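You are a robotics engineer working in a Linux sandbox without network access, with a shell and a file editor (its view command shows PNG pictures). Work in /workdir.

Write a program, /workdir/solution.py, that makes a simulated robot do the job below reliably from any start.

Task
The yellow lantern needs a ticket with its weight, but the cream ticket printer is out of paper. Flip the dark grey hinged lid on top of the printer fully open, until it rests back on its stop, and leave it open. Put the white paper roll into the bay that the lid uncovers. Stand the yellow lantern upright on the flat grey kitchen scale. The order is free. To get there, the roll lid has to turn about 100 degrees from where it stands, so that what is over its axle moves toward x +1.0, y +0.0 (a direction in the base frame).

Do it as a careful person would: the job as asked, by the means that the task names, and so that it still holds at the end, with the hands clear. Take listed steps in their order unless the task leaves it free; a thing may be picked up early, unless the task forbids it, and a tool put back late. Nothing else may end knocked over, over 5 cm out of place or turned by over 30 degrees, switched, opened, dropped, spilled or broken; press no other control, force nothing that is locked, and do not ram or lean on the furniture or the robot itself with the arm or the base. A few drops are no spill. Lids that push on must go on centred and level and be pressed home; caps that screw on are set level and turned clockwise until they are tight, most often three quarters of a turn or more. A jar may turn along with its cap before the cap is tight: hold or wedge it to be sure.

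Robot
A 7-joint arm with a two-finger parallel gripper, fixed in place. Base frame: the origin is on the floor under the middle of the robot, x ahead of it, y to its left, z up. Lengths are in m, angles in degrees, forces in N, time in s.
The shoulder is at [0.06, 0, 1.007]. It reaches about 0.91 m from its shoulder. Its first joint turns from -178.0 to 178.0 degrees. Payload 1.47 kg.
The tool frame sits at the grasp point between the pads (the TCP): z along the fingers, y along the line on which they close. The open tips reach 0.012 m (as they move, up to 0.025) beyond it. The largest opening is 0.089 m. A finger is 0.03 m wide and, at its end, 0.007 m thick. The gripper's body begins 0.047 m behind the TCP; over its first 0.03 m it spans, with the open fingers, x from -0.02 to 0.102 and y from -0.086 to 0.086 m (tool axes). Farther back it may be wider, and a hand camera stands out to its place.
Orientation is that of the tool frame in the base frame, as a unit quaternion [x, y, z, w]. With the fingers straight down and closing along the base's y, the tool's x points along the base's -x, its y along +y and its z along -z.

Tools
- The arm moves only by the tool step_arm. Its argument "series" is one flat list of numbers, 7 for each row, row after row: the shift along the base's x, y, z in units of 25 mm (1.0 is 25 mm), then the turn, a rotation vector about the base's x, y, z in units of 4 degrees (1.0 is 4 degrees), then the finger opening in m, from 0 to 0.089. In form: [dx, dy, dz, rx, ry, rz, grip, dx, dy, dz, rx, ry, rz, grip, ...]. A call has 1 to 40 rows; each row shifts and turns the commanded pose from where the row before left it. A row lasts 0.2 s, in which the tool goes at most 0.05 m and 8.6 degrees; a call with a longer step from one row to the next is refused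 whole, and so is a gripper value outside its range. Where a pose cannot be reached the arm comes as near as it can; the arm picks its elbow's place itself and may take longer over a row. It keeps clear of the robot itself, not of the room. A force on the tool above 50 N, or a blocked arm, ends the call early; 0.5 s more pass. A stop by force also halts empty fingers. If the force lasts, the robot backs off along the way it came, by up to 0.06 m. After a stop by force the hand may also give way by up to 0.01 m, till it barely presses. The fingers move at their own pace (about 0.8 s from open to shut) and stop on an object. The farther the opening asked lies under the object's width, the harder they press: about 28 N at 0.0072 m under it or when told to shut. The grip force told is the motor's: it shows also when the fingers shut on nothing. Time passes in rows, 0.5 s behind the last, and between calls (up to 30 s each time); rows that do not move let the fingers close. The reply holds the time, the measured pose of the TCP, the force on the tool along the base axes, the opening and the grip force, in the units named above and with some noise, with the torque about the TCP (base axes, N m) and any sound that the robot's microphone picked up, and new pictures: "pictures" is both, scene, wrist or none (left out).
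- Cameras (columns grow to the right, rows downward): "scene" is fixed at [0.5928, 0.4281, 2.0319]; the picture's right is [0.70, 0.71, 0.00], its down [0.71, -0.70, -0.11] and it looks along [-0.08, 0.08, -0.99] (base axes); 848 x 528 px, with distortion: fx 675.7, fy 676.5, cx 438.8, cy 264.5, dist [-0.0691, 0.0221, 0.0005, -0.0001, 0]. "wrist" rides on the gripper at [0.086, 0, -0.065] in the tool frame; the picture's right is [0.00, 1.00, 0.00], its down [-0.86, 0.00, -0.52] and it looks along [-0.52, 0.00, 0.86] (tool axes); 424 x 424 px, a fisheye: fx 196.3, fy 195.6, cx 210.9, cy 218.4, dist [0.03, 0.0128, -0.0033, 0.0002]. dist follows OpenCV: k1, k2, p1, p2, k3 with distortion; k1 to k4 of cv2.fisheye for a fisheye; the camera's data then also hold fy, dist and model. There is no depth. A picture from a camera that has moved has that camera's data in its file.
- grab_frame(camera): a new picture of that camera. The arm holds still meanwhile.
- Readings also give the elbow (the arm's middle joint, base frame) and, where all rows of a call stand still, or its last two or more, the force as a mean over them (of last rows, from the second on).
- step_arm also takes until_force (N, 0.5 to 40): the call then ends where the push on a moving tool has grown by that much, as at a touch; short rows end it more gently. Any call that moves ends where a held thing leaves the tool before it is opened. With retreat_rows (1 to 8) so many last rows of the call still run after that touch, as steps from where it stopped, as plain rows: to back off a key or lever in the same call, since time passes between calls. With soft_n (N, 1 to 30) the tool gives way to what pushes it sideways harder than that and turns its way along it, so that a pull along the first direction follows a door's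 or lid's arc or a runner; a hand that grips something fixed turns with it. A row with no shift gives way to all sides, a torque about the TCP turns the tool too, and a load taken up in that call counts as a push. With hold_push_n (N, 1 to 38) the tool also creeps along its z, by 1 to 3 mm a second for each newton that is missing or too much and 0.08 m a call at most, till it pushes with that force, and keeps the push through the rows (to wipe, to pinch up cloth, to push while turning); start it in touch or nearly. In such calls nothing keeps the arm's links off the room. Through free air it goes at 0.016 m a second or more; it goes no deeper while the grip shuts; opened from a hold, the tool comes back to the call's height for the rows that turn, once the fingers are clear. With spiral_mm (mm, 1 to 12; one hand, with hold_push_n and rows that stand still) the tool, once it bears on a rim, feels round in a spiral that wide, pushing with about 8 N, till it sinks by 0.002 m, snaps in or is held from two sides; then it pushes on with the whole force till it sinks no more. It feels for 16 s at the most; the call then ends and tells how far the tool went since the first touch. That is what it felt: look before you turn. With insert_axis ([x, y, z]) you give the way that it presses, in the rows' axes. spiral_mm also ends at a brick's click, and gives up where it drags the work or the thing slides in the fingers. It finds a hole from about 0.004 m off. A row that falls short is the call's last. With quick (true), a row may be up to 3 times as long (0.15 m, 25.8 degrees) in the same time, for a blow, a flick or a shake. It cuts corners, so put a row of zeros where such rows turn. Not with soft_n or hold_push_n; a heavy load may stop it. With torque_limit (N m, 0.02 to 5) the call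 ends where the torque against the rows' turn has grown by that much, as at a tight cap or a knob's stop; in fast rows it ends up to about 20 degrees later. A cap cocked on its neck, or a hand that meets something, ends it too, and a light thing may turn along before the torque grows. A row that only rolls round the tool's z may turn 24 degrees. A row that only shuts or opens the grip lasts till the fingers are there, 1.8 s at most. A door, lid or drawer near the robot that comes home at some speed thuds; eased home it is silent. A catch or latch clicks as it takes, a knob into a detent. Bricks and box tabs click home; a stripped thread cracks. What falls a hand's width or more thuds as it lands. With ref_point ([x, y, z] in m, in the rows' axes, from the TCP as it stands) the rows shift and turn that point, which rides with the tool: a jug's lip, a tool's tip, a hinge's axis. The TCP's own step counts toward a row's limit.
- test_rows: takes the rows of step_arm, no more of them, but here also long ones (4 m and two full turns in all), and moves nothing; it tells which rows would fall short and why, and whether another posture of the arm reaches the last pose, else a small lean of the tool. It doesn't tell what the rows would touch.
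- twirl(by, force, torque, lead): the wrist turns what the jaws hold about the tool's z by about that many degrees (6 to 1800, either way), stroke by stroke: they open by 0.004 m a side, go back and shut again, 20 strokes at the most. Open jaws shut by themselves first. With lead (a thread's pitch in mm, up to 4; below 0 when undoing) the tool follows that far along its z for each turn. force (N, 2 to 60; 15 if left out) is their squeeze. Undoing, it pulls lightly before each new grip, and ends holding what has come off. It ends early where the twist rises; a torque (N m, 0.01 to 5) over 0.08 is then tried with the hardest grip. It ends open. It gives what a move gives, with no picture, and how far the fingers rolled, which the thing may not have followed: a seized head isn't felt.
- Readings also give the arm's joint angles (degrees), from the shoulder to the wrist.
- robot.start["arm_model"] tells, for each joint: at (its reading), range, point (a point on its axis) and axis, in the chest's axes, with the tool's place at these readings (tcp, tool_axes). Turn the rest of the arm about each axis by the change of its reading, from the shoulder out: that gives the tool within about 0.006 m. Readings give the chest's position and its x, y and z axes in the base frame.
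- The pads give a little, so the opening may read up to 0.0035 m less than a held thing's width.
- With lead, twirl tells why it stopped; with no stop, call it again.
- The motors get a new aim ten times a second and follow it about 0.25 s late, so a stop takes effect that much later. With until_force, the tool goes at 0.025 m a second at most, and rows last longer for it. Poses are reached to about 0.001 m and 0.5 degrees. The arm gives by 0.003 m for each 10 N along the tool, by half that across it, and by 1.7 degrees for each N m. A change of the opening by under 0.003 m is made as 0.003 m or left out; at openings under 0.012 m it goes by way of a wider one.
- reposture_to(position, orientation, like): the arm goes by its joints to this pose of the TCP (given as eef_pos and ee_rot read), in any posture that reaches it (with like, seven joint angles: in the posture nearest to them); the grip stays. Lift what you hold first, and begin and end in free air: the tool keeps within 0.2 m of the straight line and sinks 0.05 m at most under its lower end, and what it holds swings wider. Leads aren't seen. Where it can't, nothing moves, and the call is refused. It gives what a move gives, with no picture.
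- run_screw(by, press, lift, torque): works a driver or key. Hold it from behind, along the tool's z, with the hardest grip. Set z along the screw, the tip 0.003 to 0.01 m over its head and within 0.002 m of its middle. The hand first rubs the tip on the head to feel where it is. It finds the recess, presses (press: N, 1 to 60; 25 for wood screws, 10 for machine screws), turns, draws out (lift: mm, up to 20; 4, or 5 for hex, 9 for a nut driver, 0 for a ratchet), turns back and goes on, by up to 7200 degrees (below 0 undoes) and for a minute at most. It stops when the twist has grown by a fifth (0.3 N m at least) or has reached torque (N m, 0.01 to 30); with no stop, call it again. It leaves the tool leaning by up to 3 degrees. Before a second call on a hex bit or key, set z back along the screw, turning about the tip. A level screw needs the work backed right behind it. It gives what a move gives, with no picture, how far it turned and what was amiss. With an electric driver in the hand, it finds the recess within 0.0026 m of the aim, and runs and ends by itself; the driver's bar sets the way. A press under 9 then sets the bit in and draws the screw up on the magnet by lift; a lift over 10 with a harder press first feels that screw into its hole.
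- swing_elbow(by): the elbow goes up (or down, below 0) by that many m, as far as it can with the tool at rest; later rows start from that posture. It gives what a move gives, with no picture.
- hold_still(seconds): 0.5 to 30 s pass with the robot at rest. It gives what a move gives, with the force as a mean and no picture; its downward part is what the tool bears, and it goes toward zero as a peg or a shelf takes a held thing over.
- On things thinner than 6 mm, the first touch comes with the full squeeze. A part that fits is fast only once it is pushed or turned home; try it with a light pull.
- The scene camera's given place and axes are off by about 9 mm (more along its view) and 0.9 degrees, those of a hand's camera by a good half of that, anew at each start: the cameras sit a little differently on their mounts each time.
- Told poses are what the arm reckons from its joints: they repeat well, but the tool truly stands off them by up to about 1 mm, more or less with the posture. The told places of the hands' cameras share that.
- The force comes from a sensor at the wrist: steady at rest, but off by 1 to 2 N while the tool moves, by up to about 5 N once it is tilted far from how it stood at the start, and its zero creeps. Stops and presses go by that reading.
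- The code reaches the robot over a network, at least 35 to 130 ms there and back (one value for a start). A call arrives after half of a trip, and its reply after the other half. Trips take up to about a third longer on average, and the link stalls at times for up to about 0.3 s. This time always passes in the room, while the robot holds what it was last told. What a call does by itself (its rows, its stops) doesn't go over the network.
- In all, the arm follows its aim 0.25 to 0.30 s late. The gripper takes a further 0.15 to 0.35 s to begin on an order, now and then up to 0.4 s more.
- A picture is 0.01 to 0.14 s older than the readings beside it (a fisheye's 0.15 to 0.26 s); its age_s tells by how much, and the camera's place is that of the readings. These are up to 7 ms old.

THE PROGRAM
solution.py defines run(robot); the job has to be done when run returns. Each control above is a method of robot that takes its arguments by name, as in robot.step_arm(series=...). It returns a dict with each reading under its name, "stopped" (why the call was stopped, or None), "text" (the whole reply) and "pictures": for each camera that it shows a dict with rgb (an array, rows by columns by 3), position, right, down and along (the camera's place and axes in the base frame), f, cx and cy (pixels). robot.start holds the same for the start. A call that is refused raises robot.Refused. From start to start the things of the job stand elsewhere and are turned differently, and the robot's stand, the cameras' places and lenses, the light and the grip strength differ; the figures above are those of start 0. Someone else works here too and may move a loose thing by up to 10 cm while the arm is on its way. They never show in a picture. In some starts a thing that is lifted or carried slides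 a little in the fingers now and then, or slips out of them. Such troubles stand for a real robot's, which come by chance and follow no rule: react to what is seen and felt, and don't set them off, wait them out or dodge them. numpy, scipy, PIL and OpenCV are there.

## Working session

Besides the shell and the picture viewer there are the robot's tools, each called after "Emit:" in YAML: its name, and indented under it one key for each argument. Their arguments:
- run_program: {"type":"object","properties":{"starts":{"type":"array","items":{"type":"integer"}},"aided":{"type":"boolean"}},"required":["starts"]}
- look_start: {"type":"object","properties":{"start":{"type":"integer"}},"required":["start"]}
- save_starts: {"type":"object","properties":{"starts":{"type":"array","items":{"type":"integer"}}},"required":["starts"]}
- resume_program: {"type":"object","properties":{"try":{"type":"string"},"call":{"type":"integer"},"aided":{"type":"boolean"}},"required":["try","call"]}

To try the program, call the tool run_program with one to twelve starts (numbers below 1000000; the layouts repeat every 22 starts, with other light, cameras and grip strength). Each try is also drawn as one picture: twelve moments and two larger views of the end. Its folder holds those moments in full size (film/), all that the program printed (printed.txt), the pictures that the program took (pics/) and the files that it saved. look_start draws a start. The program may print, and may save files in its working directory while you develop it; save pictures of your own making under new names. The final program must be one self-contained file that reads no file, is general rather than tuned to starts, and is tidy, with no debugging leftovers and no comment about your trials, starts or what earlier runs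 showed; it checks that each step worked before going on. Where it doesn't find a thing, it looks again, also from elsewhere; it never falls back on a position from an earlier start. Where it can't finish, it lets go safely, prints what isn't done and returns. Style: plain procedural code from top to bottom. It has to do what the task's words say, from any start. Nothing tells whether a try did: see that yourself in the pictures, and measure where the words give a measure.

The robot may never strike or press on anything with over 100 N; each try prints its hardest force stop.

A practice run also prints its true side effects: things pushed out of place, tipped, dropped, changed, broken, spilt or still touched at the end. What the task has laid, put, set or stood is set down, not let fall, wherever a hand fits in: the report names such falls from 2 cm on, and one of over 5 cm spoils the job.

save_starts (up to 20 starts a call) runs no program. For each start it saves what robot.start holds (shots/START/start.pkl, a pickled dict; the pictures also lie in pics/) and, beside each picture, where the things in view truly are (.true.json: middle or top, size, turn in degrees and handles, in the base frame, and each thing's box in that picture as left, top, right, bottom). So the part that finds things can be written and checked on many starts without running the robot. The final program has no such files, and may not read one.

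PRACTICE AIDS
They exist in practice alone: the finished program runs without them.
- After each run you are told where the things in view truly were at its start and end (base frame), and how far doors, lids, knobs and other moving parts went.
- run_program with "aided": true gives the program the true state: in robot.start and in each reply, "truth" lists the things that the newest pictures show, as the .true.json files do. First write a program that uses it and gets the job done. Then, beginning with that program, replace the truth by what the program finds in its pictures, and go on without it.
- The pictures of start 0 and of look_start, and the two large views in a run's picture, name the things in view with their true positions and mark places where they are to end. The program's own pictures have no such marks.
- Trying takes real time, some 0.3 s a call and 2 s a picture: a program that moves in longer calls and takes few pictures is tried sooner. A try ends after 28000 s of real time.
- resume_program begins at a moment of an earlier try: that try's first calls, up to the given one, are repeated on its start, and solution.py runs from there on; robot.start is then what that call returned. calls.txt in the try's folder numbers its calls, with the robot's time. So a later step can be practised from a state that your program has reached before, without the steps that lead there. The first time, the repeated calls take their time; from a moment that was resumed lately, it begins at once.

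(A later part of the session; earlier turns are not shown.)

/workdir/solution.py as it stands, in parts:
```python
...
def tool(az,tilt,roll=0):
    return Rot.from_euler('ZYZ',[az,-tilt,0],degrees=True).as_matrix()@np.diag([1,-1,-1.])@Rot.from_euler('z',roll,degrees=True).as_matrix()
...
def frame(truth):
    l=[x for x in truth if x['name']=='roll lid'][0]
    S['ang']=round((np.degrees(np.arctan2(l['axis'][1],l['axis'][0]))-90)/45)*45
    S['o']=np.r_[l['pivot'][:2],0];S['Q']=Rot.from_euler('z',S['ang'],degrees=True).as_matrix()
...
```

View /workdir/dev/a.png

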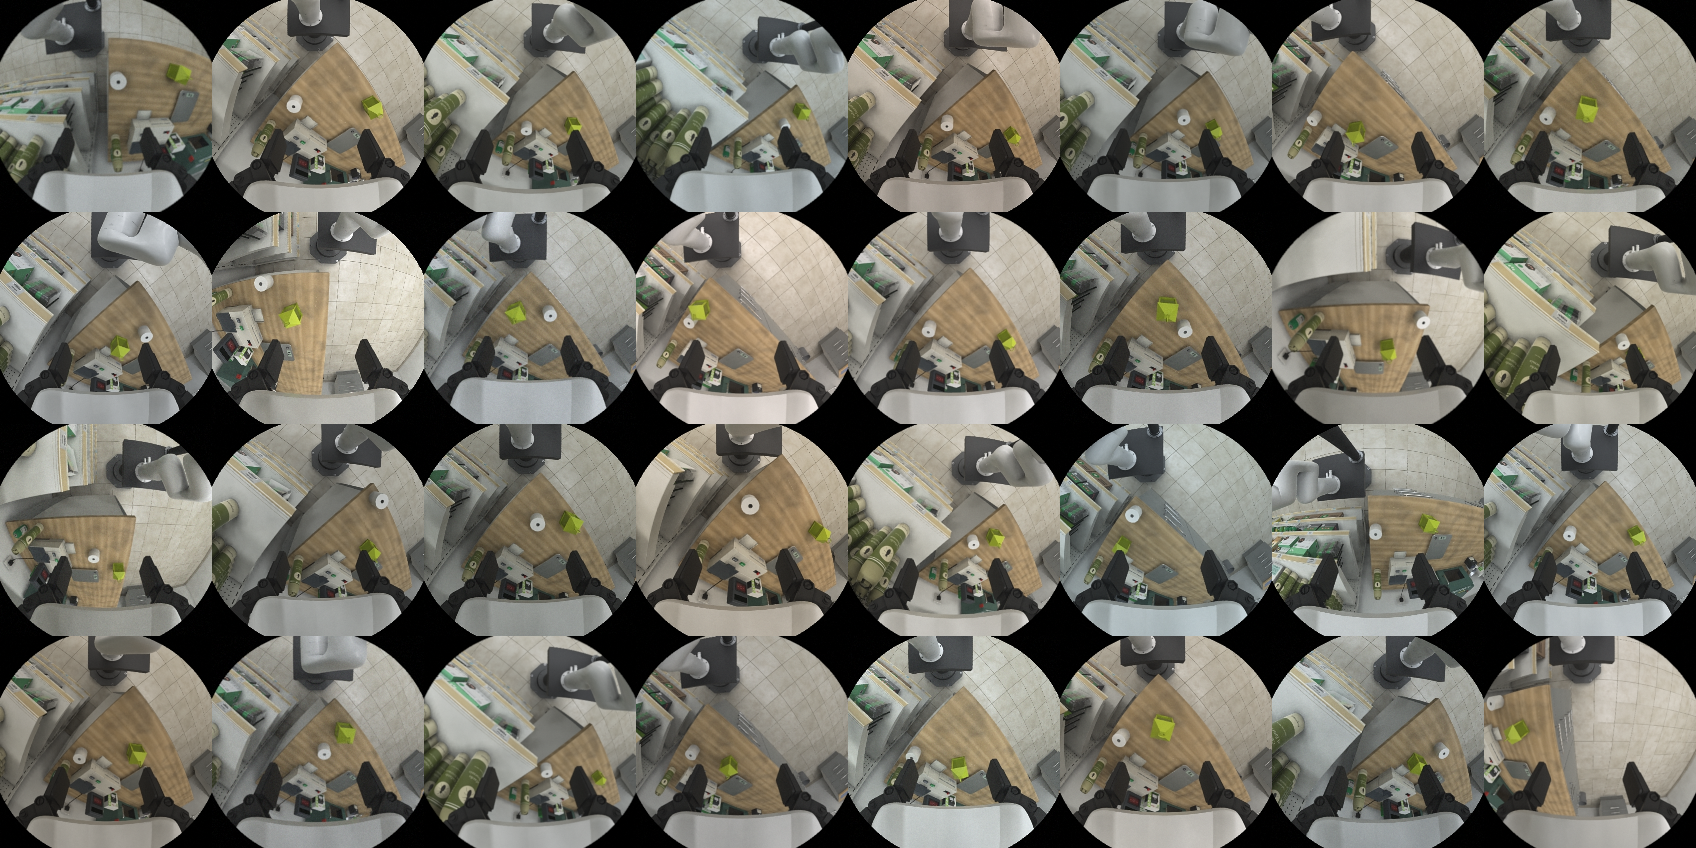

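```bash
cd /workdir/dev
cat > p0_head.py <<'E'
"""Stands the lantern on the scale, flips the printer's lid open and puts the paper roll into its bay.

A frame is (x, y, z, yaw). A tool pose is (x, y, z, heading, tilt): the fingers lean by tilt from straight down
toward heading and close along a level line. Lengths are in m, angles in degrees.
"""
import itertools

import cv2
import numpy as np
from scipy.optimize import least_squares
from scipy.spatial.transform import Rotation

COUNTER_Z = 0.9
WIDE_OPEN = 0.089

# The printer's frame lies on the counter under the middle of the hinge, x to the back and y to the left.
HINGE = np.array([0.0, 0.0, 0.089])
DECK_Z = 0.085
TAB_WIDTH = 0.045
LID_STOP = 100.0
BAY = np.array([-0.0636, 0.0, 0.012])

LANTERN_WIDTH, EAVES_Z = 0.074, 0.079
ROLL_WIDTH, ROLL_HEIGHT = 0.064, 0.06
PAN = np.array([0.018, 0.0, 0.018])

# Boxes (low corner, high corner) that the hand keeps away from, in the printer's frame.
OBSTACLES = np.array([
    [[-0.62, -0.20, -1.0], [0.30, 1.50, 0.0]],       # counter
    [[-0.22, -0.062, 0.0], [0.0, 0.178, 0.097]],     # printer
    [[-0.275, -0.04, 0.0], [-0.22, 0.04, 0.02]],     # its ticket tray
    [[-0.075, 0.07, 0.0], [-0.02, 0.175, 0.235]],    # its scanner
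    [[-0.107, -0.176, 0.0], [0.08, -0.12, 0.235]],   # spray can and twine
    [[-0.09, 0.21, 0.0], [0.30, 0.34, 0.14]],        # cartons
    [[-0.37, -1.50, -1.0], [0.30, -0.375, 1.0]],     # shelf unit
])


# ---------------------------------------------------------------- geometry

def wrap(angle):
    return (angle + 180.0) % 360.0 - 180.0


def turn(axis, angle):
    """Matrix of a turn about x, y or z."""
    c, s = np.cos(np.radians(angle)), np.sin(np.radians(angle))
    i, j = {"x": (1, 2), "y": (2, 0), "z": (0, 1)}[axis]
    matrix = np.eye(3)
    matrix[i, i], matrix[i, j], matrix[j, i], matrix[j, j] = c, -s, s, c
    return matrix


def to_base(frame, points):
    return np.asarray(points, float) @ turn("z", frame[3]).T + frame[:3]


def to_local(frame, points):
    return (np.asarray(points, float) - frame[:3]) @ turn("z", frame[3])


def tool_axes(heading, tilt):
    return turn("z", heading) @ turn("y", -tilt) @ np.diag([1.0, -1.0, -1.0])


def pose_at(point, heading, tilt, spot=(0.0, 0.0, 0.0)):
    """The pose that brings a spot of the tool (given in its axes) to a point."""
    return np.r_[point - tool_axes(heading, tilt) @ spot, heading, tilt]


def at_height(pose, z):
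    return np.r_[pose[:2], z, pose[3:]]


def raised(pose, by):
    return at_height(pose, pose[2] + by)


def backed(pose, by):
    return np.r_[pose[:3] - by * tool_axes(*pose[3:])[:, 2], pose[3:]]


def on_lid(points, angle):
    """Where points of the shut lid are when it is open by angle."""
    return (np.asarray(points, float) - HINGE) @ turn("y", angle).T + HINGE


E
cat > p2_move.py <<'E'
# ---------------------------------------------------------------- moving

def take_readings(job, reply):
    job["position"] = np.array(reply["eef_pos"])
    job["axes"] = Rotation.from_quat(reply["ee_rot"]).as_matrix()
    job["width"], job["squeeze"] = reply["width"], reply["grip_force"]
    job["force"] = np.array(reply["force"])


def measured_pose(job):
    x, y, z = job["axes"].T
    heading = np.degrees(np.arctan2(y[0], -y[1]))
    return np.r_[job["position"], heading, np.degrees(np.arctan2(x[2], -z[2]))]


def aim_where_it_is(job):
    job["pose"], job["aim"] = measured_pose(job), job["axes"]


def rows_through(job, poses, step, turn_step):
    point, axes, rows = job["pose"][:3], job["aim"], []
    for pose in poses:
        shift = pose[:3] - point
        spin = Rotation.from_matrix(tool_axes(*pose[3:]) @ axes.T).as_rotvec(degrees=True)
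        count = int(max(1, np.ceil(np.linalg.norm(shift) / step), np.ceil(np.linalg.norm(spin) / turn_step)))
        rows += [[*(shift / count / 0.025), *(spin / count / 4.0), job["grip"]]] * count
        point, axes = pose[:3], tool_axes(*pose[3:])
    return np.array(rows)


def follow(job, poses, step=0.03, turn_step=6.0, **options):
    """Moves through the poses. False if the arm was stopped or did not get there."""
    rows = rows_through(job, poses, step, turn_step)
    for first in range(0, len(rows), 40):
        reply = job["robot"].step_arm(series=rows[first:first + 40].ravel().tolist(), **options)
        take_readings(job, reply)
        if reply["stopped"]:
            break
    if reply["stopped"] or np.linalg.norm(job["position"] - poses[-1][:3]) > 0.008:
        aim_where_it_is(job)
        return False
    job["pose"], job["aim"] = np.array(poses[-1]), tool_axes(*poses[-1][3:])
    return True


def set_grip(job, opening):
    job["grip"] = float(np.clip(opening, 0.0, WIDE_OPEN))
    take_readings(job, job["robot"].step_arm(series=([0.0] * 6 + [job["grip"]]) * 2))


def bearing(job, point):
    """Direction of a point as seen from the shoulder."""
    return np.degrees(np.arctan2(point[1] - job["shoulder"][1], point[0] - job["shoulder"][0]))


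def sweep(job, start, goal):
    """Poses from start to goal on a curve round the shoulder, the wrist never passing its limit."""
    def polar(pose):
        angle = bearing(job, pose)
        return np.array([np.linalg.norm(pose[:2] - job["shoulder"][:2]), angle, pose[2], wrap(pose[3] - angle), pose[4]])

    a, b = polar(start), polar(goal)
    count = int(max(np.linalg.norm(goal[:3] - start[:3]) / 0.025, np.abs(b - a)[[1, 3, 4]].sum() / 6.0)) + 1
    poses = []
    for radius, angle, z, heading, tilt in np.linspace(a, b, count + 1)[1:]:
        x, y, _ = job["shoulder"] + turn("z", angle) @ [radius, 0.0, 0.0]
        poses.append(np.array([x, y, z, wrap(angle + heading), tilt]))
    return poses


def travel(job, goal, height):
    """Goes to the goal with the tool no lower than height on the way."""
    start = at_height(job["pose"], max(job["pose"][2], height))
    above = at_height(goal, max(goal[2], height))
    return follow(job, [start] + sweep(job, start, above) + [goal])


def touch_down(job, lowest):
    """Sinks until something bears the tool. False if nothing did down to the height lowest."""
    last = None
    for _ in range(6):
        if follow(job, [at_height(job["pose"], lowest)], step=0.002, until_force=3.0):
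            return False
        if last is not None and last - job["position"][2] < 0.002:
            return True
        last = job["position"][2]
    return True


def wrist_point(job, pose):
    along = tool_axes(*pose[3:])[:, 2]
    flange = pose[:3] - 0.247 * along
    inward = job["shoulder"] + [0.0, 0.0, 0.1] - flange
    inward -= along * (inward @ along)
    return flange + 0.076 * inward / np.linalg.norm(inward)


def clearance(job, pose, others):
    """Least gap between the open hand or the wrist and the obstacles, loose things (middle, radius) included."""
    balls = np.array([[x, side * y, z, radius] for side in (-1, 1) for x, y, z, radius in (
        (-0.008, 0.048, 0.005, 0.009), (0.008, 0.048, 0.005, 0.009), (0.0, 0.055, -0.025, 0.015),
        (0.0, 0.07, -0.055, 0.018), (0.0, 0.025, -0.09, 0.04), (0.085, 0.0, -0.07, 0.025),
        (0.0, 0.0, -0.14, 0.045), (0.0, 0.0, -0.2, 0.045), (0.0, 0.0, -0.26, 0.05))])
    middles = np.vstack([pose[:3] + balls[:, :3] @ tool_axes(*pose[3:]).T, wrist_point(job, pose)])
    radii = np.r_[balls[:, 3], 0.06]
    local = to_local(job["room"], middles)[:, None]
    gaps = [np.linalg.norm(local - np.clip(local, OBSTACLES[:, 0], OBSTACLES[:, 1]), axis=2).min(1) - radii]
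    gaps += [np.linalg.norm(middles - middle, axis=1) - radius - radii for middle, radius in others]
    return np.min(gaps)


def awkwardness(job, pose, hover, others):
    """Grows with a twisted wrist, a folded or stretched arm and a tight fit."""
    cost = (wrap(pose[3] - bearing(job, pose)) / 90.0) ** 2
    for place in (pose, at_height(pose, hover)):
        reach = np.linalg.norm(wrist_point(job, place) - job["shoulder"])
        cost += (max(0.0, 0.24 - reach) / 0.04) ** 2 + (max(0.0, reach - 0.615) / 0.015) ** 2
        cost += (max(0.0, 0.02 - clearance(job, place, others)) / 0.012) ** 2
    return cost


E
cat > e4.py <<'E'
import pickle
LOG=[];TR={}
def say(*a): print(*a,file=open('dbg.txt','a'))
def look(job,camera='wrist',tag=''):
    r=job['robot'].step_arm(series=[0.]*6+[job['grip']],pictures=camera);take_readings(job,r)
    for x in r['truth']: TR[x['name']]=x
    LOG.append(dict(r['pictures'][camera],name=camera,tag=tag,p=job['position'],R=job['axes'],width=job['width'],truth=r['truth']))
    say(tag,r['t'],to_local(job['room'],job['position']).round(4),job['pose'][3:].round(),r['joint angles'],r['force'],r['width'],r['grip_force'],to_local(job['room'],r['elbow']).round(2),[(k[:6],to_local(job['room'],TR[k]['centre']).round(3),TR[k]['tilt']) for k in ('yellow tealight lantern','ticket paper roll') if k in TR])
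def pframe():
    l=TR['roll lid'];yaw=round((np.degrees(np.arctan2(l['axis'][1],l['axis'][0]))-90)/45)*45
    f=np.r_[l['pivot'][:2],0.9,yaw];f[:3]=to_base(f,[0,0.0035,0]);return f
def pick(job,name,cands,w,hover):
    for _ in range(4):
        c=np.array(TR[name]['centre']);g=min(cands(c,TR[name]['yaw']),key=lambda p:awkwardness(job,p,hover,[]))
        say('cost',awkwardness(job,g,hover,[]),wrap(g[3]-bearing(job,g)))
        travel(job,at_height(g,hover),hover);look(job,tag='hover')
        if np.linalg.norm(TR[name]['centre']-c)>0.004: continue
        follow(job,[raised(g,0.04)],until_force=6);look(job,tag='mid')
        if np.linalg.norm(TR[name]['centre']-c)>0.004: continue
        follow(job,[g],until_force=6);look(job,tag='at')
        if np.linalg.norm(TR[name]['centre']-c)>0.004: continue
        set_grip(job,w-0.012);look(job,tag='grip');return g
def run(robot):
  try:
    job=dict(robot=robot,grip=WIDE_OPEN);take_readings(job,robot.start);aim_where_it_is(job)
    job['shoulder']=np.array(robot.start['chest position'])+robot.start['arm_model']['point'][1]
    for x in robot.start['truth']: TR[x['name']]=x
    room=job['room']=pframe()
    p=job['pose'];b0=bearing(job,p);loc=to_local(room,p[:3]);first=np.r_[to_base(room,[min(loc[0],-0.46),loc[1],loc[2]]),p[3:]]
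    st=to_base(room,[-0.47,-0.05,max(0.36,loc[2])]);rel=wrap(first[3]-bearing(job,first))
    follow(job,[first]+sweep(job,first,np.r_[st,bearing(job,st)+rel,0]))
    ov=to_base(room,[-0.40,0.0,0.30]);b=bearing(job,ov)
    take_readings(job,robot.reposture_to(position=ov.tolist(),orientation=Rotation.from_matrix(tool_axes(b,25)).as_quat().tolist(),like=[b,-15,0,100,0,70,0]));aim_where_it_is(job)
    look(job,tag='over');look(job,'scene','over')
    t=robot.test_rows(series=[0,0,1,0,0,0,0.08,30,0,0,0,0,0,0.08]);say({k:v for k,v in t.items()});say(robot.test_rows(series=[0,0,1,0,0,0,0.08]))
    pan=np.array(TR['kitchen scale pan']['top']);b=bearing(job,pan)
    travel(job,pose_at(pan+[0,0,0.2]-turn('z',b)@[0.08,0,0],b,40),1.1);look(job,tag='scale')
    g=pick(job,'yellow tealight lantern',lambda c,yaw:[pose_at(np.r_[c[:2],0.9+EAVES_Z],yaw+k,t,(0,0,0.003)) for k in(0,90,180,270) for t in (40,)],LANTERN_WIDTH,1.085)
    say(follow(job,[raised(g,0.04)],step=0.015));look(job,tag='lift')
    goal=pose_at(pan+[0,0,EAVES_Z],b,g[4],(0,0,0.003))
    say(travel(job,raised(goal,0.02),g[2]+0.04));look(job,tag='above')
    say(touch_down(job,goal[2]-0.01),job['position'][2]-goal[2]);look(job,tag='down')
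    set_grip(job,WIDE_OPEN);follow(job,[backed(job['pose'],0.1)]);look(job,tag='placed')
    P=pframe()
    travel(job,pose_at(to_base(P,[-0.21,0,0.2]),P[3]+5,35),1.1);look(job,tag='printer')
    set_grip(job,0.06);corner=(-0.015,0,0.022)
    follow(job,[pose_at(to_base(P,[-0.131,0,0.13]),P[3],35,corner)]);look(job,tag='tab')
    follow(job,[pose_at(to_base(P,[-0.131,0,0.097]),P[3],35,corner)]);touch_down(job,job['pose'][2]-0.02);say(job['position'])
    follow(job,[raised(job['pose'],0.003)]);set_grip(job,0.036);look(job,tag='pinch')
    piv=np.array([-0.126,0,0.095]);spot=tool_axes(*job['pose'][3:]).T@(to_base(P,piv)-job['pose'][:3])
    follow(job,[pose_at(to_base(P,on_lid(piv+[0.0015*a/50,0,0],a)),P[3],35,spot) for a in np.linspace(0,56,15)[1:]]);look(job,tag='raised')
    set_grip(job,0.058);follow(job,[backed(job['pose'],0.03)])
    follow(job,[pose_at(to_base(P,[-0.21,0,0.2]),P[3]+5,45)]);look(job,tag='half');P=pframe()
    set_grip(job,0);tip=(0.015,0,0.025)
    ps=lambda a:pose_at(to_base(P,on_lid([-0.105,0,0.087],a)),P[3]+10,62,tip)
    follow(job,[pose_at(to_base(P,[-0.15,0,0.165]),P[3]+10,62,tip)]+[ps(a) for a in range(44,93,4)])
    say(follow(job,[ps(a) for a in range(93,108)],until_force=3),job['force'])
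    follow(job,[backed(job['pose'],0.06)]);job['grip']=WIDE_OPEN
    follow(job,[pose_at(to_base(P,[-0.21,0,0.2]),P[3]+5,45)]);look(job,tag='open');P=pframe()
    g=pick(job,'ticket paper roll',lambda c,yaw:[pose_at(np.r_[c[:2],0.9+0.063],bearing(job,c)+k,35) for k in range(-90,91,10)],ROLL_WIDTH,1.06)
    say(follow(job,[raised(g,0.03)],step=0.015));look(job,tag='lift')
    goal=pose_at(to_base(P,[-0.069,0,0.012+0.063]),P[3]+4,35)
    say(travel(job,pose_at(to_base(P,[-0.2,0,0.18]),P[3]+4,35),1.08));look(job,tag='front')
    say(follow(job,[at_height(goal,1.075)]));look(job,tag='above')
    say(follow(job,[raised(goal,0.02)],until_force=5));say(touch_down(job,goal[2]-0.01),job['position'][2]-goal[2]);look(job,tag='down')
    set_grip(job,0.073);look(job,tag='let');follow(job,[at_height(job['pose'],1.04)],until_force=8);look(job,tag='out');job['grip']=WIDE_OPEN
    follow(job,[pose_at(to_base(P,[-0.21,0,0.2]),P[3]+5,35)]);look(job,tag='done')
    travel(job,pose_at(ov,bearing(job,ov),25),1.1);look(job,tag='over');look(job,'scene','over')
  finally: pickle.dump(LOG,open('log.pkl','wb'))
E
cat p0_head.py p2_move.py e4.py > ../solution.py
```

```text
(no output)
```

Emit:
run_program:
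  starts: [3,14]
  aided: true

```text
start 3: the program ran to its end; ended at 138 s after 80 calls; force stops 0; side effects: none; picture: runs/007_start3/film.png
truly, at the start (base frame, m): roll lid middle [0.793, -0.169, 0.99], turned to -0.0 degrees (shut 0.0, open 100.0); ticket paper roll middle [0.527, 0.039, 0.93], turned -14.0 degrees; yellow tealight lantern middle [0.417, 0.127, 0.967], turned -4.0 degrees; kitchen scale pan top [0.84, 0.178, 0.918], turned -135.0 degrees; olive cockroach spray can middle [0.315, -0.382, 1.215], turned -153.0 degrees; solar wall light box middle [0.255, -0.388, 1.523], turned -135.0 degrees; olive cockroach spray can middle [0.324, -0.458, 1.215], turned -133.0 degrees; solar wall light box middle [0.294, -0.426, 1.523], turned -136.0 degrees; solar wall light box middle [0.394, -0.377, 1.523], turned -135.0 degrees; olive cockroach spray can middle [0.333, -0.526, 1.215], turned -148.0 degrees; olive cockroach spray can middle [0.281, -0.542, 1.215], turned -148.0 degrees; olive cockroach spray can middle [0.196, -0.555, 1.215], turned -101.0 degrees; solar wall light box middle [0.434, -0.413, 1.523], turned -134.0 degrees; olive cockroach spray can middle [0.144, -0.566, 1.215], turned -171.0 degrees; olive cockroach spray can middle [0.244, -0.581, 1.215], turned -118.0 degrees; olive cockroach spray can middle [0.47, -0.478, 1.215], turned -151.0 degrees
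truly, at the end (base frame, m): roll lid middle [0.853, -0.227, 1.056], turned to 100.0 degrees (shut 0.0, open 100.0); ticket paper roll middle [0.797, -0.168, 0.942], turned -70.0 degrees; yellow tealight lantern middle [0.84, 0.179, 0.985], turned 13.0 degrees; kitchen scale pan top [0.84, 0.178, 0.918], turned -135.0 degrees; clear key middle [0.705, -0.102, 0.992], slid to -0.0 (shut 0.0, open 0.003); print key middle [0.737, -0.07, 0.992], slid to -0.0 (shut 0.0, open 0.003); printer power switch middle [0.818, 0.011, 0.991], slid to 0.0 (shut 0.0, open 0.012); kitchen scale tare button middle [0.728, 0.213, 0.919], slid to -0.0 (shut 0.0, open 0.002); price ticket printer middle [0.788, -0.079, 1.017], turned -135.0 degrees; olive cockroach spray can middle [0.682, -0.265, 1.017], turned -135.0 degrees; kitchen scale middle [0.827, 0.191, 0.909], turned -135.0 degrees
truly, parts that move: roll lid turns from 0 (shut) to 100 (open) degrees: -0 at the start, -0 to 100 on the way, 100 at the end; clear key slides from 0 (shut) to 3 (open) mm: -0 at the start, -0 to -0 on the way, -0 at the end; print key slides from 0 (shut) to 3 (open) mm: -0 at the start, -0 to -0 on the way, -0 at the end; printer power switch slides from 0 (shut) to 12 (open) mm: -0 at the start, -0 to -0 on the way, 0 at the end; kitchen scale tare button slides from 0 (shut) to 2 (open) mm: -0 at the start, -0 to -0 on the way, -0 at the end; top ticket cabinet drawer slides from 0 (shut) to 475 (open) mm: 0 at the start, 0 to 0 on the way, 0 at the end; test box door turns from 0 (shut) to 115 (open) degrees: 0 at the start, 0 to 0 on the way, 0 at the end

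start 14: the program ran to its end; ended at 125 s after 75 calls; force stops 0; side effects: none; picture: runs/007_start14/film.png
truly, at the start (base frame, m): roll lid middle [0.491, -0.631, 0.99], turned to -0.0 degrees (shut 0.0, open 100.0); ticket paper roll middle [0.355, -0.131, 0.93], turned -122.0 degrees; yellow tealight lantern middle [0.53, -0.277, 0.967], turned -77.0 degrees; kitchen scale pan top [0.77, -0.418, 0.918], turned 180.0 degrees; olive cockroach spray can middle [0.002, -0.443, 1.215], turned 162.0 degrees; solar wall light box middle [0.062, -0.495, 1.523], turned 180.0 degrees; olive cockroach spray can middle [0.345, -0.62, 1.017], turned 180.0 degrees; solar wall light box middle [-0.044, -0.405, 1.523], turned 180.0 degrees; clear key middle [0.475, -0.519, 0.992], slid to -0.0 (shut 0.0, open 0.003); print key middle [0.52, -0.519, 0.992], slid to -0.0 (shut 0.0, open 0.003)
truly, at the end (base frame, m): roll lid middle [0.491, -0.713, 1.056], turned to 100.0 degrees (shut 0.0, open 100.0); ticket paper roll middle [0.489, -0.411, 0.934], turned -143.0 degrees; printer roll bay top [0.495, -0.637, 0.912], turned 180.0 degrees; yellow tealight lantern middle [0.769, -0.418, 0.985], turned -120.0 degrees; kitchen scale pan top [0.77, -0.418, 0.918], turned 180.0 degrees; clear key middle [0.475, -0.52, 0.992], slid to -0.0 (shut 0.0, open 0.003); print key middle [0.52, -0.52, 0.992], slid to -0.0 (shut 0.0, open 0.003); printer power switch middle [0.635, -0.52, 0.991], slid to 0.0 (shut 0.0, open 0.012); kitchen scale tare button middle [0.715, -0.314, 0.919], slid to -0.0 (shut 0.0, open 0.002); price ticket printer middle [0.55, -0.562, 1.017], turned 180.0 degrees; olive cockroach spray can middle [0.345, -0.62, 1.017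], turned 180.0 degrees; kitchen scale middle [0.77, -0.4, 0.909], turned 180.0 degrees
truly, parts that move: roll lid turns from 0 (shut) to 100 (open) degrees: -0 at the start, -0 to 100 on the way, 100 at the end; clear key slides from 0 (shut) to 3 (open) mm: -0 at the start, -0 to -0 on the way, -0 at the end; print key slides from 0 (shut) to 3 (open) mm: -0 at the start, -0 to -0 on the way, -0 at the end; printer power switch slides from 0 (shut) to 12 (open) mm: 0 at the start, 0 to 0 on the way, 0 at the end; kitchen scale tare button slides from 0 (shut) to 2 (open) mm: -0 at the start, -0 to -0 on the way, -0 at the end; top ticket cabinet drawer slides from 0 (shut) to 475 (open) mm: 0 at the start, 0 to 0 on the way, 0 at the end; test box door turns from 0 (shut) to 115 (open) degrees: 0 at the start, 0 to 0 on the way, 0 at the end
```

```bash
cd /workdir; ls; ls dev runs; cat dev/p0_head.py
```

```text
dev
pics
runs
shots
solution.py
start0
dev:
a.png
b.png
common.py
e1.py
e2.py
e3.py
e4.py
kin.py
lib.py
m.png
mont.py
p0_head.py
p2_move.py
sheet.py
sheet0.png
sheet12.png
sheet18.png
sheet6.png
x004.npy

runs:
003_start12
004_start12
005_start12
006_start0
006_start1
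006_start3
006_start9
007_start14
007_start3
"""Stands the lantern on the scale, flips the printer's lid open and puts the paper roll into its bay.

A frame is (x, y, z, yaw). A tool pose is (x, y, z, heading, tilt): the fingers lean by tilt from straight down
toward heading and close along a level line. Lengths are in m, angles in degrees.
"""
import itertools

import cv2
import numpy as np
from scipy.optimize import least_squares
from scipy.spatial.transform import Rotation

COUNTER_Z = 0.9
WIDE_OPEN = 0.089

# The printer's frame lies on the counter under the middle of the hinge, x to the back and y to the left.
HINGE = np.array([0.0, 0.0, 0.089])
DECK_Z = 0.085
TAB_WIDTH = 0.045
LID_STOP = 100.0
BAY = np.array([-0.0636, 0.0, 0.012])

LANTERN_WIDTH, EAVES_Z = 0.074, 0.079
ROLL_WIDTH, ROLL_HEIGHT = 0.064, 0.06
PAN = np.array([0.018, 0.0, 0.018])

# Boxes (low corner, high corner) that the hand keeps away from, in the printer's frame.
OBSTACLES = np.array([
    [[-0.62, -0.20, -1.0], [0.30, 1.50, 0.0]],       # counter
    [[-0.22, -0.062, 0.0], [0.0, 0.178, 0.097]],     # printer
    [[-0.275, -0.04, 0.0], [-0.22, 0.04, 0.02]],     # its ticket tray
    [[-0.075, 0.07, 0.0], [-0.02, 0.175, 0.235]],    # its scanner
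    [[-0.107, -0.176, 0.0], [0.08, -0.12, 0.235]],   # spray can and twine
    [[-0.09, 0.21, 0.0], [0.30, 0.34, 0.14]],        # cartons
    [[-0.37, -1.50, -1.0], [0.30, -0.375, 1.0]],     # shelf unit
])


# ---------------------------------------------------------------- geometry

def wrap(angle):
    return (angle + 180.0) % 360.0 - 180.0


def turn(axis, angle):
    """Matrix of a turn about x, y or z."""
    c, s = np.cos(np.radians(angle)), np.sin(np.radians(angle))
    i, j = {"x": (1, 2), "y": (2, 0), "z": (0, 1)}[axis]
    matrix = np.eye(3)
    matrix[i, i], matrix[i, j], matrix[j, i], matrix[j, j] = c, -s, s, c
    return matrix


def to_base(frame, points):
    return np.asarray(points, float) @ turn("z", frame[3]).T + frame[:3]


def to_local(frame, points):
    return (np.asarray(points, float) - frame[:3]) @ turn("z", frame[3])


def tool_axes(heading, tilt):
    return turn("z", heading) @ turn("y", -tilt) @ np.diag([1.0, -1.0, -1.0])


def pose_at(point, heading, tilt, spot=(0.0, 0.0, 0.0)):
    """The pose that brings a spot of the tool (given in its axes) to a point."""
    return np.r_[point - tool_axes(heading, tilt) @ spot, heading, tilt]


def at_height(pose, z):
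    return np.r_[pose[:2], z, pose[3:]]


def raised(pose, by):
    return at_height(pose, pose[2] + by)


def backed(pose, by):
    return np.r_[pose[:3] - by * tool_axes(*pose[3:])[:, 2], pose[3:]]


def on_lid(points, angle):
    """Where points of the shut lid are when it is open by angle."""
    return (np.asarray(points, float) - HINGE) @ turn("y", angle).T + HINGE
```

```bash
cd /workdir; cat dev/p2_move.py; cat dev/e4.py
```

```text
# ---------------------------------------------------------------- moving

def take_readings(job, reply):
    job["position"] = np.array(reply["eef_pos"])
    job["axes"] = Rotation.from_quat(reply["ee_rot"]).as_matrix()
    job["width"], job["squeeze"] = reply["width"], reply["grip_force"]
    job["force"] = np.array(reply["force"])


def measured_pose(job):
    x, y, z = job["axes"].T
    heading = np.degrees(np.arctan2(y[0], -y[1]))
    return np.r_[job["position"], heading, np.degrees(np.arctan2(x[2], -z[2]))]


def aim_where_it_is(job):
    job["pose"], job["aim"] = measured_pose(job), job["axes"]


def rows_through(job, poses, step, turn_step):
    point, axes, rows = job["pose"][:3], job["aim"], []
    for pose in poses:
        shift = pose[:3] - point
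        spin = Rotation.from_matrix(tool_axes(*pose[3:]) @ axes.T).as_rotvec(degrees=True)
        count = int(max(1, np.ceil(np.linalg.norm(shift) / step), np.ceil(np.linalg.norm(spin) / turn_step)))
        rows += [[*(shift / count / 0.025), *(spin / count / 4.0), job["grip"]]] * count
        point, axes = pose[:3], tool_axes(*pose[3:])
    return np.array(rows)


def follow(job, poses, step=0.03, turn_step=6.0, **options):
    """Moves through the poses. False if the arm was stopped or did not get there."""
    rows = rows_through(job, poses, step, turn_step)
    for first in range(0, len(rows), 40):
        reply = job["robot"].step_arm(series=rows[first:first + 40].ravel().tolist(), **options)
        take_readings(job, reply)
        if reply["stopped"]:
            break
    if reply["stopped"] or np.linalg.norm(job["position"] - poses[-1][:3]) > 0.008:
        aim_where_it_is(job)
        return False
    job["pose"], job["aim"] = np.array(poses[-1]), tool_axes(*poses[-1][3:])
    return True


def set_grip(job, opening):
    job["grip"] = float(np.clip(opening, 0.0, WIDE_OPEN))
    take_readings(job, job["robot"].step_arm(series=([0.0] * 6 + [job["grip"]]) * 2))


def bearing(job, point):
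    """Direction of a point as seen from the shoulder."""
    return np.degrees(np.arctan2(point[1] - job["shoulder"][1], point[0] - job["shoulder"][0]))


def sweep(job, start, goal):
    """Poses from start to goal on a curve round the shoulder, the wrist never passing its limit."""
    def polar(pose):
        angle = bearing(job, pose)
        return np.array([np.linalg.norm(pose[:2] - job["shoulder"][:2]), angle, pose[2], wrap(pose[3] - angle), pose[4]])

    a, b = polar(start), polar(goal)
    count = int(max(np.linalg.norm(goal[:3] - start[:3]) / 0.025, np.abs(b - a)[[1, 3, 4]].sum() / 6.0)) + 1
    poses = []
    for radius, angle, z, heading, tilt in np.linspace(a, b, count + 1)[1:]:
        x, y, _ = job["shoulder"] + turn("z", angle) @ [radius, 0.0, 0.0]
        poses.append(np.array([x, y, z, wrap(angle + heading), tilt]))
    return poses


def travel(job, goal, height):
    """Goes to the goal with the tool no lower than height on the way."""
    start = at_height(job["pose"], max(job["pose"][2], height))
    above = at_height(goal, max(goal[2], height))
    return follow(job, [start] + sweep(job, start, above) + [goal])


def touch_down(job, lowest):
    """Sinks until something bears the tool. False if nothing did down to the height lowest."""
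    last = None
    for _ in range(6):
        if follow(job, [at_height(job["pose"], lowest)], step=0.002, until_force=3.0):
            return False
        if last is not None and last - job["position"][2] < 0.002:
            return True
        last = job["position"][2]
    return True


def wrist_point(job, pose):
    along = tool_axes(*pose[3:])[:, 2]
    flange = pose[:3] - 0.247 * along
    inward = job["shoulder"] + [0.0, 0.0, 0.1] - flange
    inward -= along * (inward @ along)
    return flange + 0.076 * inward / np.linalg.norm(inward)


def clearance(job, pose, others):
    """Least gap between the open hand or the wrist and the obstacles, loose things (middle, radius) included."""
    balls = np.array([[x, side * y, z, radius] for side in (-1, 1) for x, y, z, radius in (
        (-0.008, 0.048, 0.005, 0.009), (0.008, 0.048, 0.005, 0.009), (0.0, 0.055, -0.025, 0.015),
        (0.0, 0.07, -0.055, 0.018), (0.0, 0.025, -0.09, 0.04), (0.085, 0.0, -0.07, 0.025),
        (0.0, 0.0, -0.14, 0.045), (0.0, 0.0, -0.2, 0.045), (0.0, 0.0, -0.26, 0.05))])
    middles = np.vstack([pose[:3] + balls[:, :3] @ tool_axes(*pose[3:]).T, wrist_point(job, pose)])
    radii = np.r_[balls[:, 3], 0.06]
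    local = to_local(job["room"], middles)[:, None]
    gaps = [np.linalg.norm(local - np.clip(local, OBSTACLES[:, 0], OBSTACLES[:, 1]), axis=2).min(1) - radii]
    gaps += [np.linalg.norm(middles - middle, axis=1) - radius - radii for middle, radius in others]
    return np.min(gaps)


def awkwardness(job, pose, hover, others):
    """Grows with a twisted wrist, a folded or stretched arm and a tight fit."""
    cost = (wrap(pose[3] - bearing(job, pose)) / 90.0) ** 2
    for place in (pose, at_height(pose, hover)):
        reach = np.linalg.norm(wrist_point(job, place) - job["shoulder"])
        cost += (max(0.0, 0.24 - reach) / 0.04) ** 2 + (max(0.0, reach - 0.615) / 0.015) ** 2
        cost += (max(0.0, 0.02 - clearance(job, place, others)) / 0.012) ** 2
    return cost


import pickle
LOG=[];TR={}
def say(*a): print(*a,file=open('dbg.txt','a'))
def look(job,camera='wrist',tag=''):
    r=job['robot'].step_arm(series=[0.]*6+[job['grip']],pictures=camera);take_readings(job,r)
    for x in r['truth']: TR[x['name']]=x
    LOG.append(dict(r['pictures'][camera],name=camera,tag=tag,p=job['position'],R=job['axes'],width=job['width'],truth=r['truth']))
    say(tag,r['t'],to_local(job['room'],job['position']).round(4),job['pose'][3:].round(),r['joint angles'],r['force'],r['width'],r['grip_force'],to_local(job['room'],r['elbow']).round(2),[(k[:6],to_local(job['room'],TR[k]['centre']).round(3),TR[k]['tilt']) for k in ('yellow tealight lantern','ticket paper roll') if k in TR])
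def pframe():
    l=TR['roll lid'];yaw=round((np.degrees(np.arctan2(l['axis'][1],l['axis'][0]))-90)/45)*45
    f=np.r_[l['pivot'][:2],0.9,yaw];f[:3]=to_base(f,[0,0.0035,0]);return f
def pick(job,name,cands,w,hover):
    for _ in range(4):
        c=np.array(TR[name]['centre']);g=min(cands(c,TR[name]['yaw']),key=lambda p:awkwardness(job,p,hover,[]))
        say('cost',awkwardness(job,g,hover,[]),wrap(g[3]-bearing(job,g)))
        travel(job,at_height(g,hover),hover);look(job,tag='hover')
        if np.linalg.norm(TR[name]['centre']-c)>0.004: continue
        follow(job,[raised(g,0.04)],until_force=6);look(job,tag='mid')
        if np.linalg.norm(TR[name]['centre']-c)>0.004: continue
        follow(job,[g],until_force=6);look(job,tag='at')
        if np.linalg.norm(TR[name]['centre']-c)>0.004: continue
        set_grip(job,w-0.012);look(job,tag='grip');return g
def run(robot):
  try:
    job=dict(robot=robot,grip=WIDE_OPEN);take_readings(job,robot.start);aim_where_it_is(job)
    job['shoulder']=np.array(robot.start['chest position'])+robot.start['arm_model']['point'][1]
    for x in robot.start['truth']: TR[x['name']]=x
    room=job['room']=pframe()
    p=job['pose'];b0=bearing(job,p);loc=to_local(room,p[:3]);first=np.r_[to_base(room,[min(loc[0],-0.46),loc[1],loc[2]]),p[3:]]
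    st=to_base(room,[-0.47,-0.05,max(0.36,loc[2])]);rel=wrap(first[3]-bearing(job,first))
    follow(job,[first]+sweep(job,first,np.r_[st,bearing(job,st)+rel,0]))
    ov=to_base(room,[-0.40,0.0,0.30]);b=bearing(job,ov)
    take_readings(job,robot.reposture_to(position=ov.tolist(),orientation=Rotation.from_matrix(tool_axes(b,25)).as_quat().tolist(),like=[b,-15,0,100,0,70,0]));aim_where_it_is(job)
    look(job,tag='over');look(job,'scene','over')
    t=robot.test_rows(series=[0,0,1,0,0,0,0.08,30,0,0,0,0,0,0.08]);say({k:v for k,v in t.items()});say(robot.test_rows(series=[0,0,1,0,0,0,0.08]))
    pan=np.array(TR['kitchen scale pan']['top']);b=bearing(job,pan)
    travel(job,pose_at(pan+[0,0,0.2]-turn('z',b)@[0.08,0,0],b,40),1.1);look(job,tag='scale')
    g=pick(job,'yellow tealight lantern',lambda c,yaw:[pose_at(np.r_[c[:2],0.9+EAVES_Z],yaw+k,t,(0,0,0.003)) for k in(0,90,180,270) for t in (40,)],LANTERN_WIDTH,1.085)
    say(follow(job,[raised(g,0.04)],step=0.015));look(job,tag='lift')
    goal=pose_at(pan+[0,0,EAVES_Z],b,g[4],(0,0,0.003))
    say(travel(job,raised(goal,0.02),g[2]+0.04));look(job,tag='above')
    say(touch_down(job,goal[2]-0.01),job['position'][2]-goal[2]);look(job,tag='down')
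    set_grip(job,WIDE_OPEN);follow(job,[backed(job['pose'],0.1)]);look(job,tag='placed')
    P=pframe()
    travel(job,pose_at(to_base(P,[-0.21,0,0.2]),P[3]+5,35),1.1);look(job,tag='printer')
    set_grip(job,0.06);corner=(-0.015,0,0.022)
    follow(job,[pose_at(to_base(P,[-0.131,0,0.13]),P[3],35,corner)]);look(job,tag='tab')
    follow(job,[pose_at(to_base(P,[-0.131,0,0.097]),P[3],35,corner)]);touch_down(job,job['pose'][2]-0.02);say(job['position'])
    follow(job,[raised(job['pose'],0.003)]);set_grip(job,0.036);look(job,tag='pinch')
    piv=np.array([-0.126,0,0.095]);spot=tool_axes(*job['pose'][3:]).T@(to_base(P,piv)-job['pose'][:3])
    follow(job,[pose_at(to_base(P,on_lid(piv+[0.0015*a/50,0,0],a)),P[3],35,spot) for a in np.linspace(0,56,15)[1:]]);look(job,tag='raised')
    set_grip(job,0.058);follow(job,[backed(job['pose'],0.03)])
    follow(job,[pose_at(to_base(P,[-0.21,0,0.2]),P[3]+5,45)]);look(job,tag='half');P=pframe()
    set_grip(job,0);tip=(0.015,0,0.025)
    ps=lambda a:pose_at(to_base(P,on_lid([-0.105,0,0.087],a)),P[3]+10,62,tip)
    follow(job,[pose_at(to_base(P,[-0.15,0,0.165]),P[3]+10,62,tip)]+[ps(a) for a in range(44,93,4)])
    say(follow(job,[ps(a) for a in range(93,108)],until_force=3),job['force'])
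    follow(job,[backed(job['pose'],0.06)]);job['grip']=WIDE_OPEN
    follow(job,[pose_at(to_base(P,[-0.21,0,0.2]),P[3]+5,45)]);look(job,tag='open');P=pframe()
    g=pick(job,'ticket paper roll',lambda c,yaw:[pose_at(np.r_[c[:2],0.9+0.063],bearing(job,c)+k,35) for k in range(-90,91,10)],ROLL_WIDTH,1.06)
    say(follow(job,[raised(g,0.03)],step=0.015));look(job,tag='lift')
    goal=pose_at(to_base(P,[-0.069,0,0.012+0.063]),P[3]+4,35)
    say(travel(job,pose_at(to_base(P,[-0.2,0,0.18]),P[3]+4,35),1.08));look(job,tag='front')
    say(follow(job,[at_height(goal,1.075)]));look(job,tag='above')
    say(follow(job,[raised(goal,0.02)],until_force=5));say(touch_down(job,goal[2]-0.01),job['position'][2]-goal[2]);look(job,tag='down')
    set_grip(job,0.073);look(job,tag='let');follow(job,[at_height(job['pose'],1.04)],until_force=8);look(job,tag='out');job['grip']=WIDE_OPEN
    follow(job,[pose_at(to_base(P,[-0.21,0,0.2]),P[3]+5,35)]);look(job,tag='done')
    travel(job,pose_at(ov,bearing(job,ov),25),1.1);look(job,tag='over');look(job,'scene','over')
  finally: pickle.dump(LOG,open('log.pkl','wb'))
```

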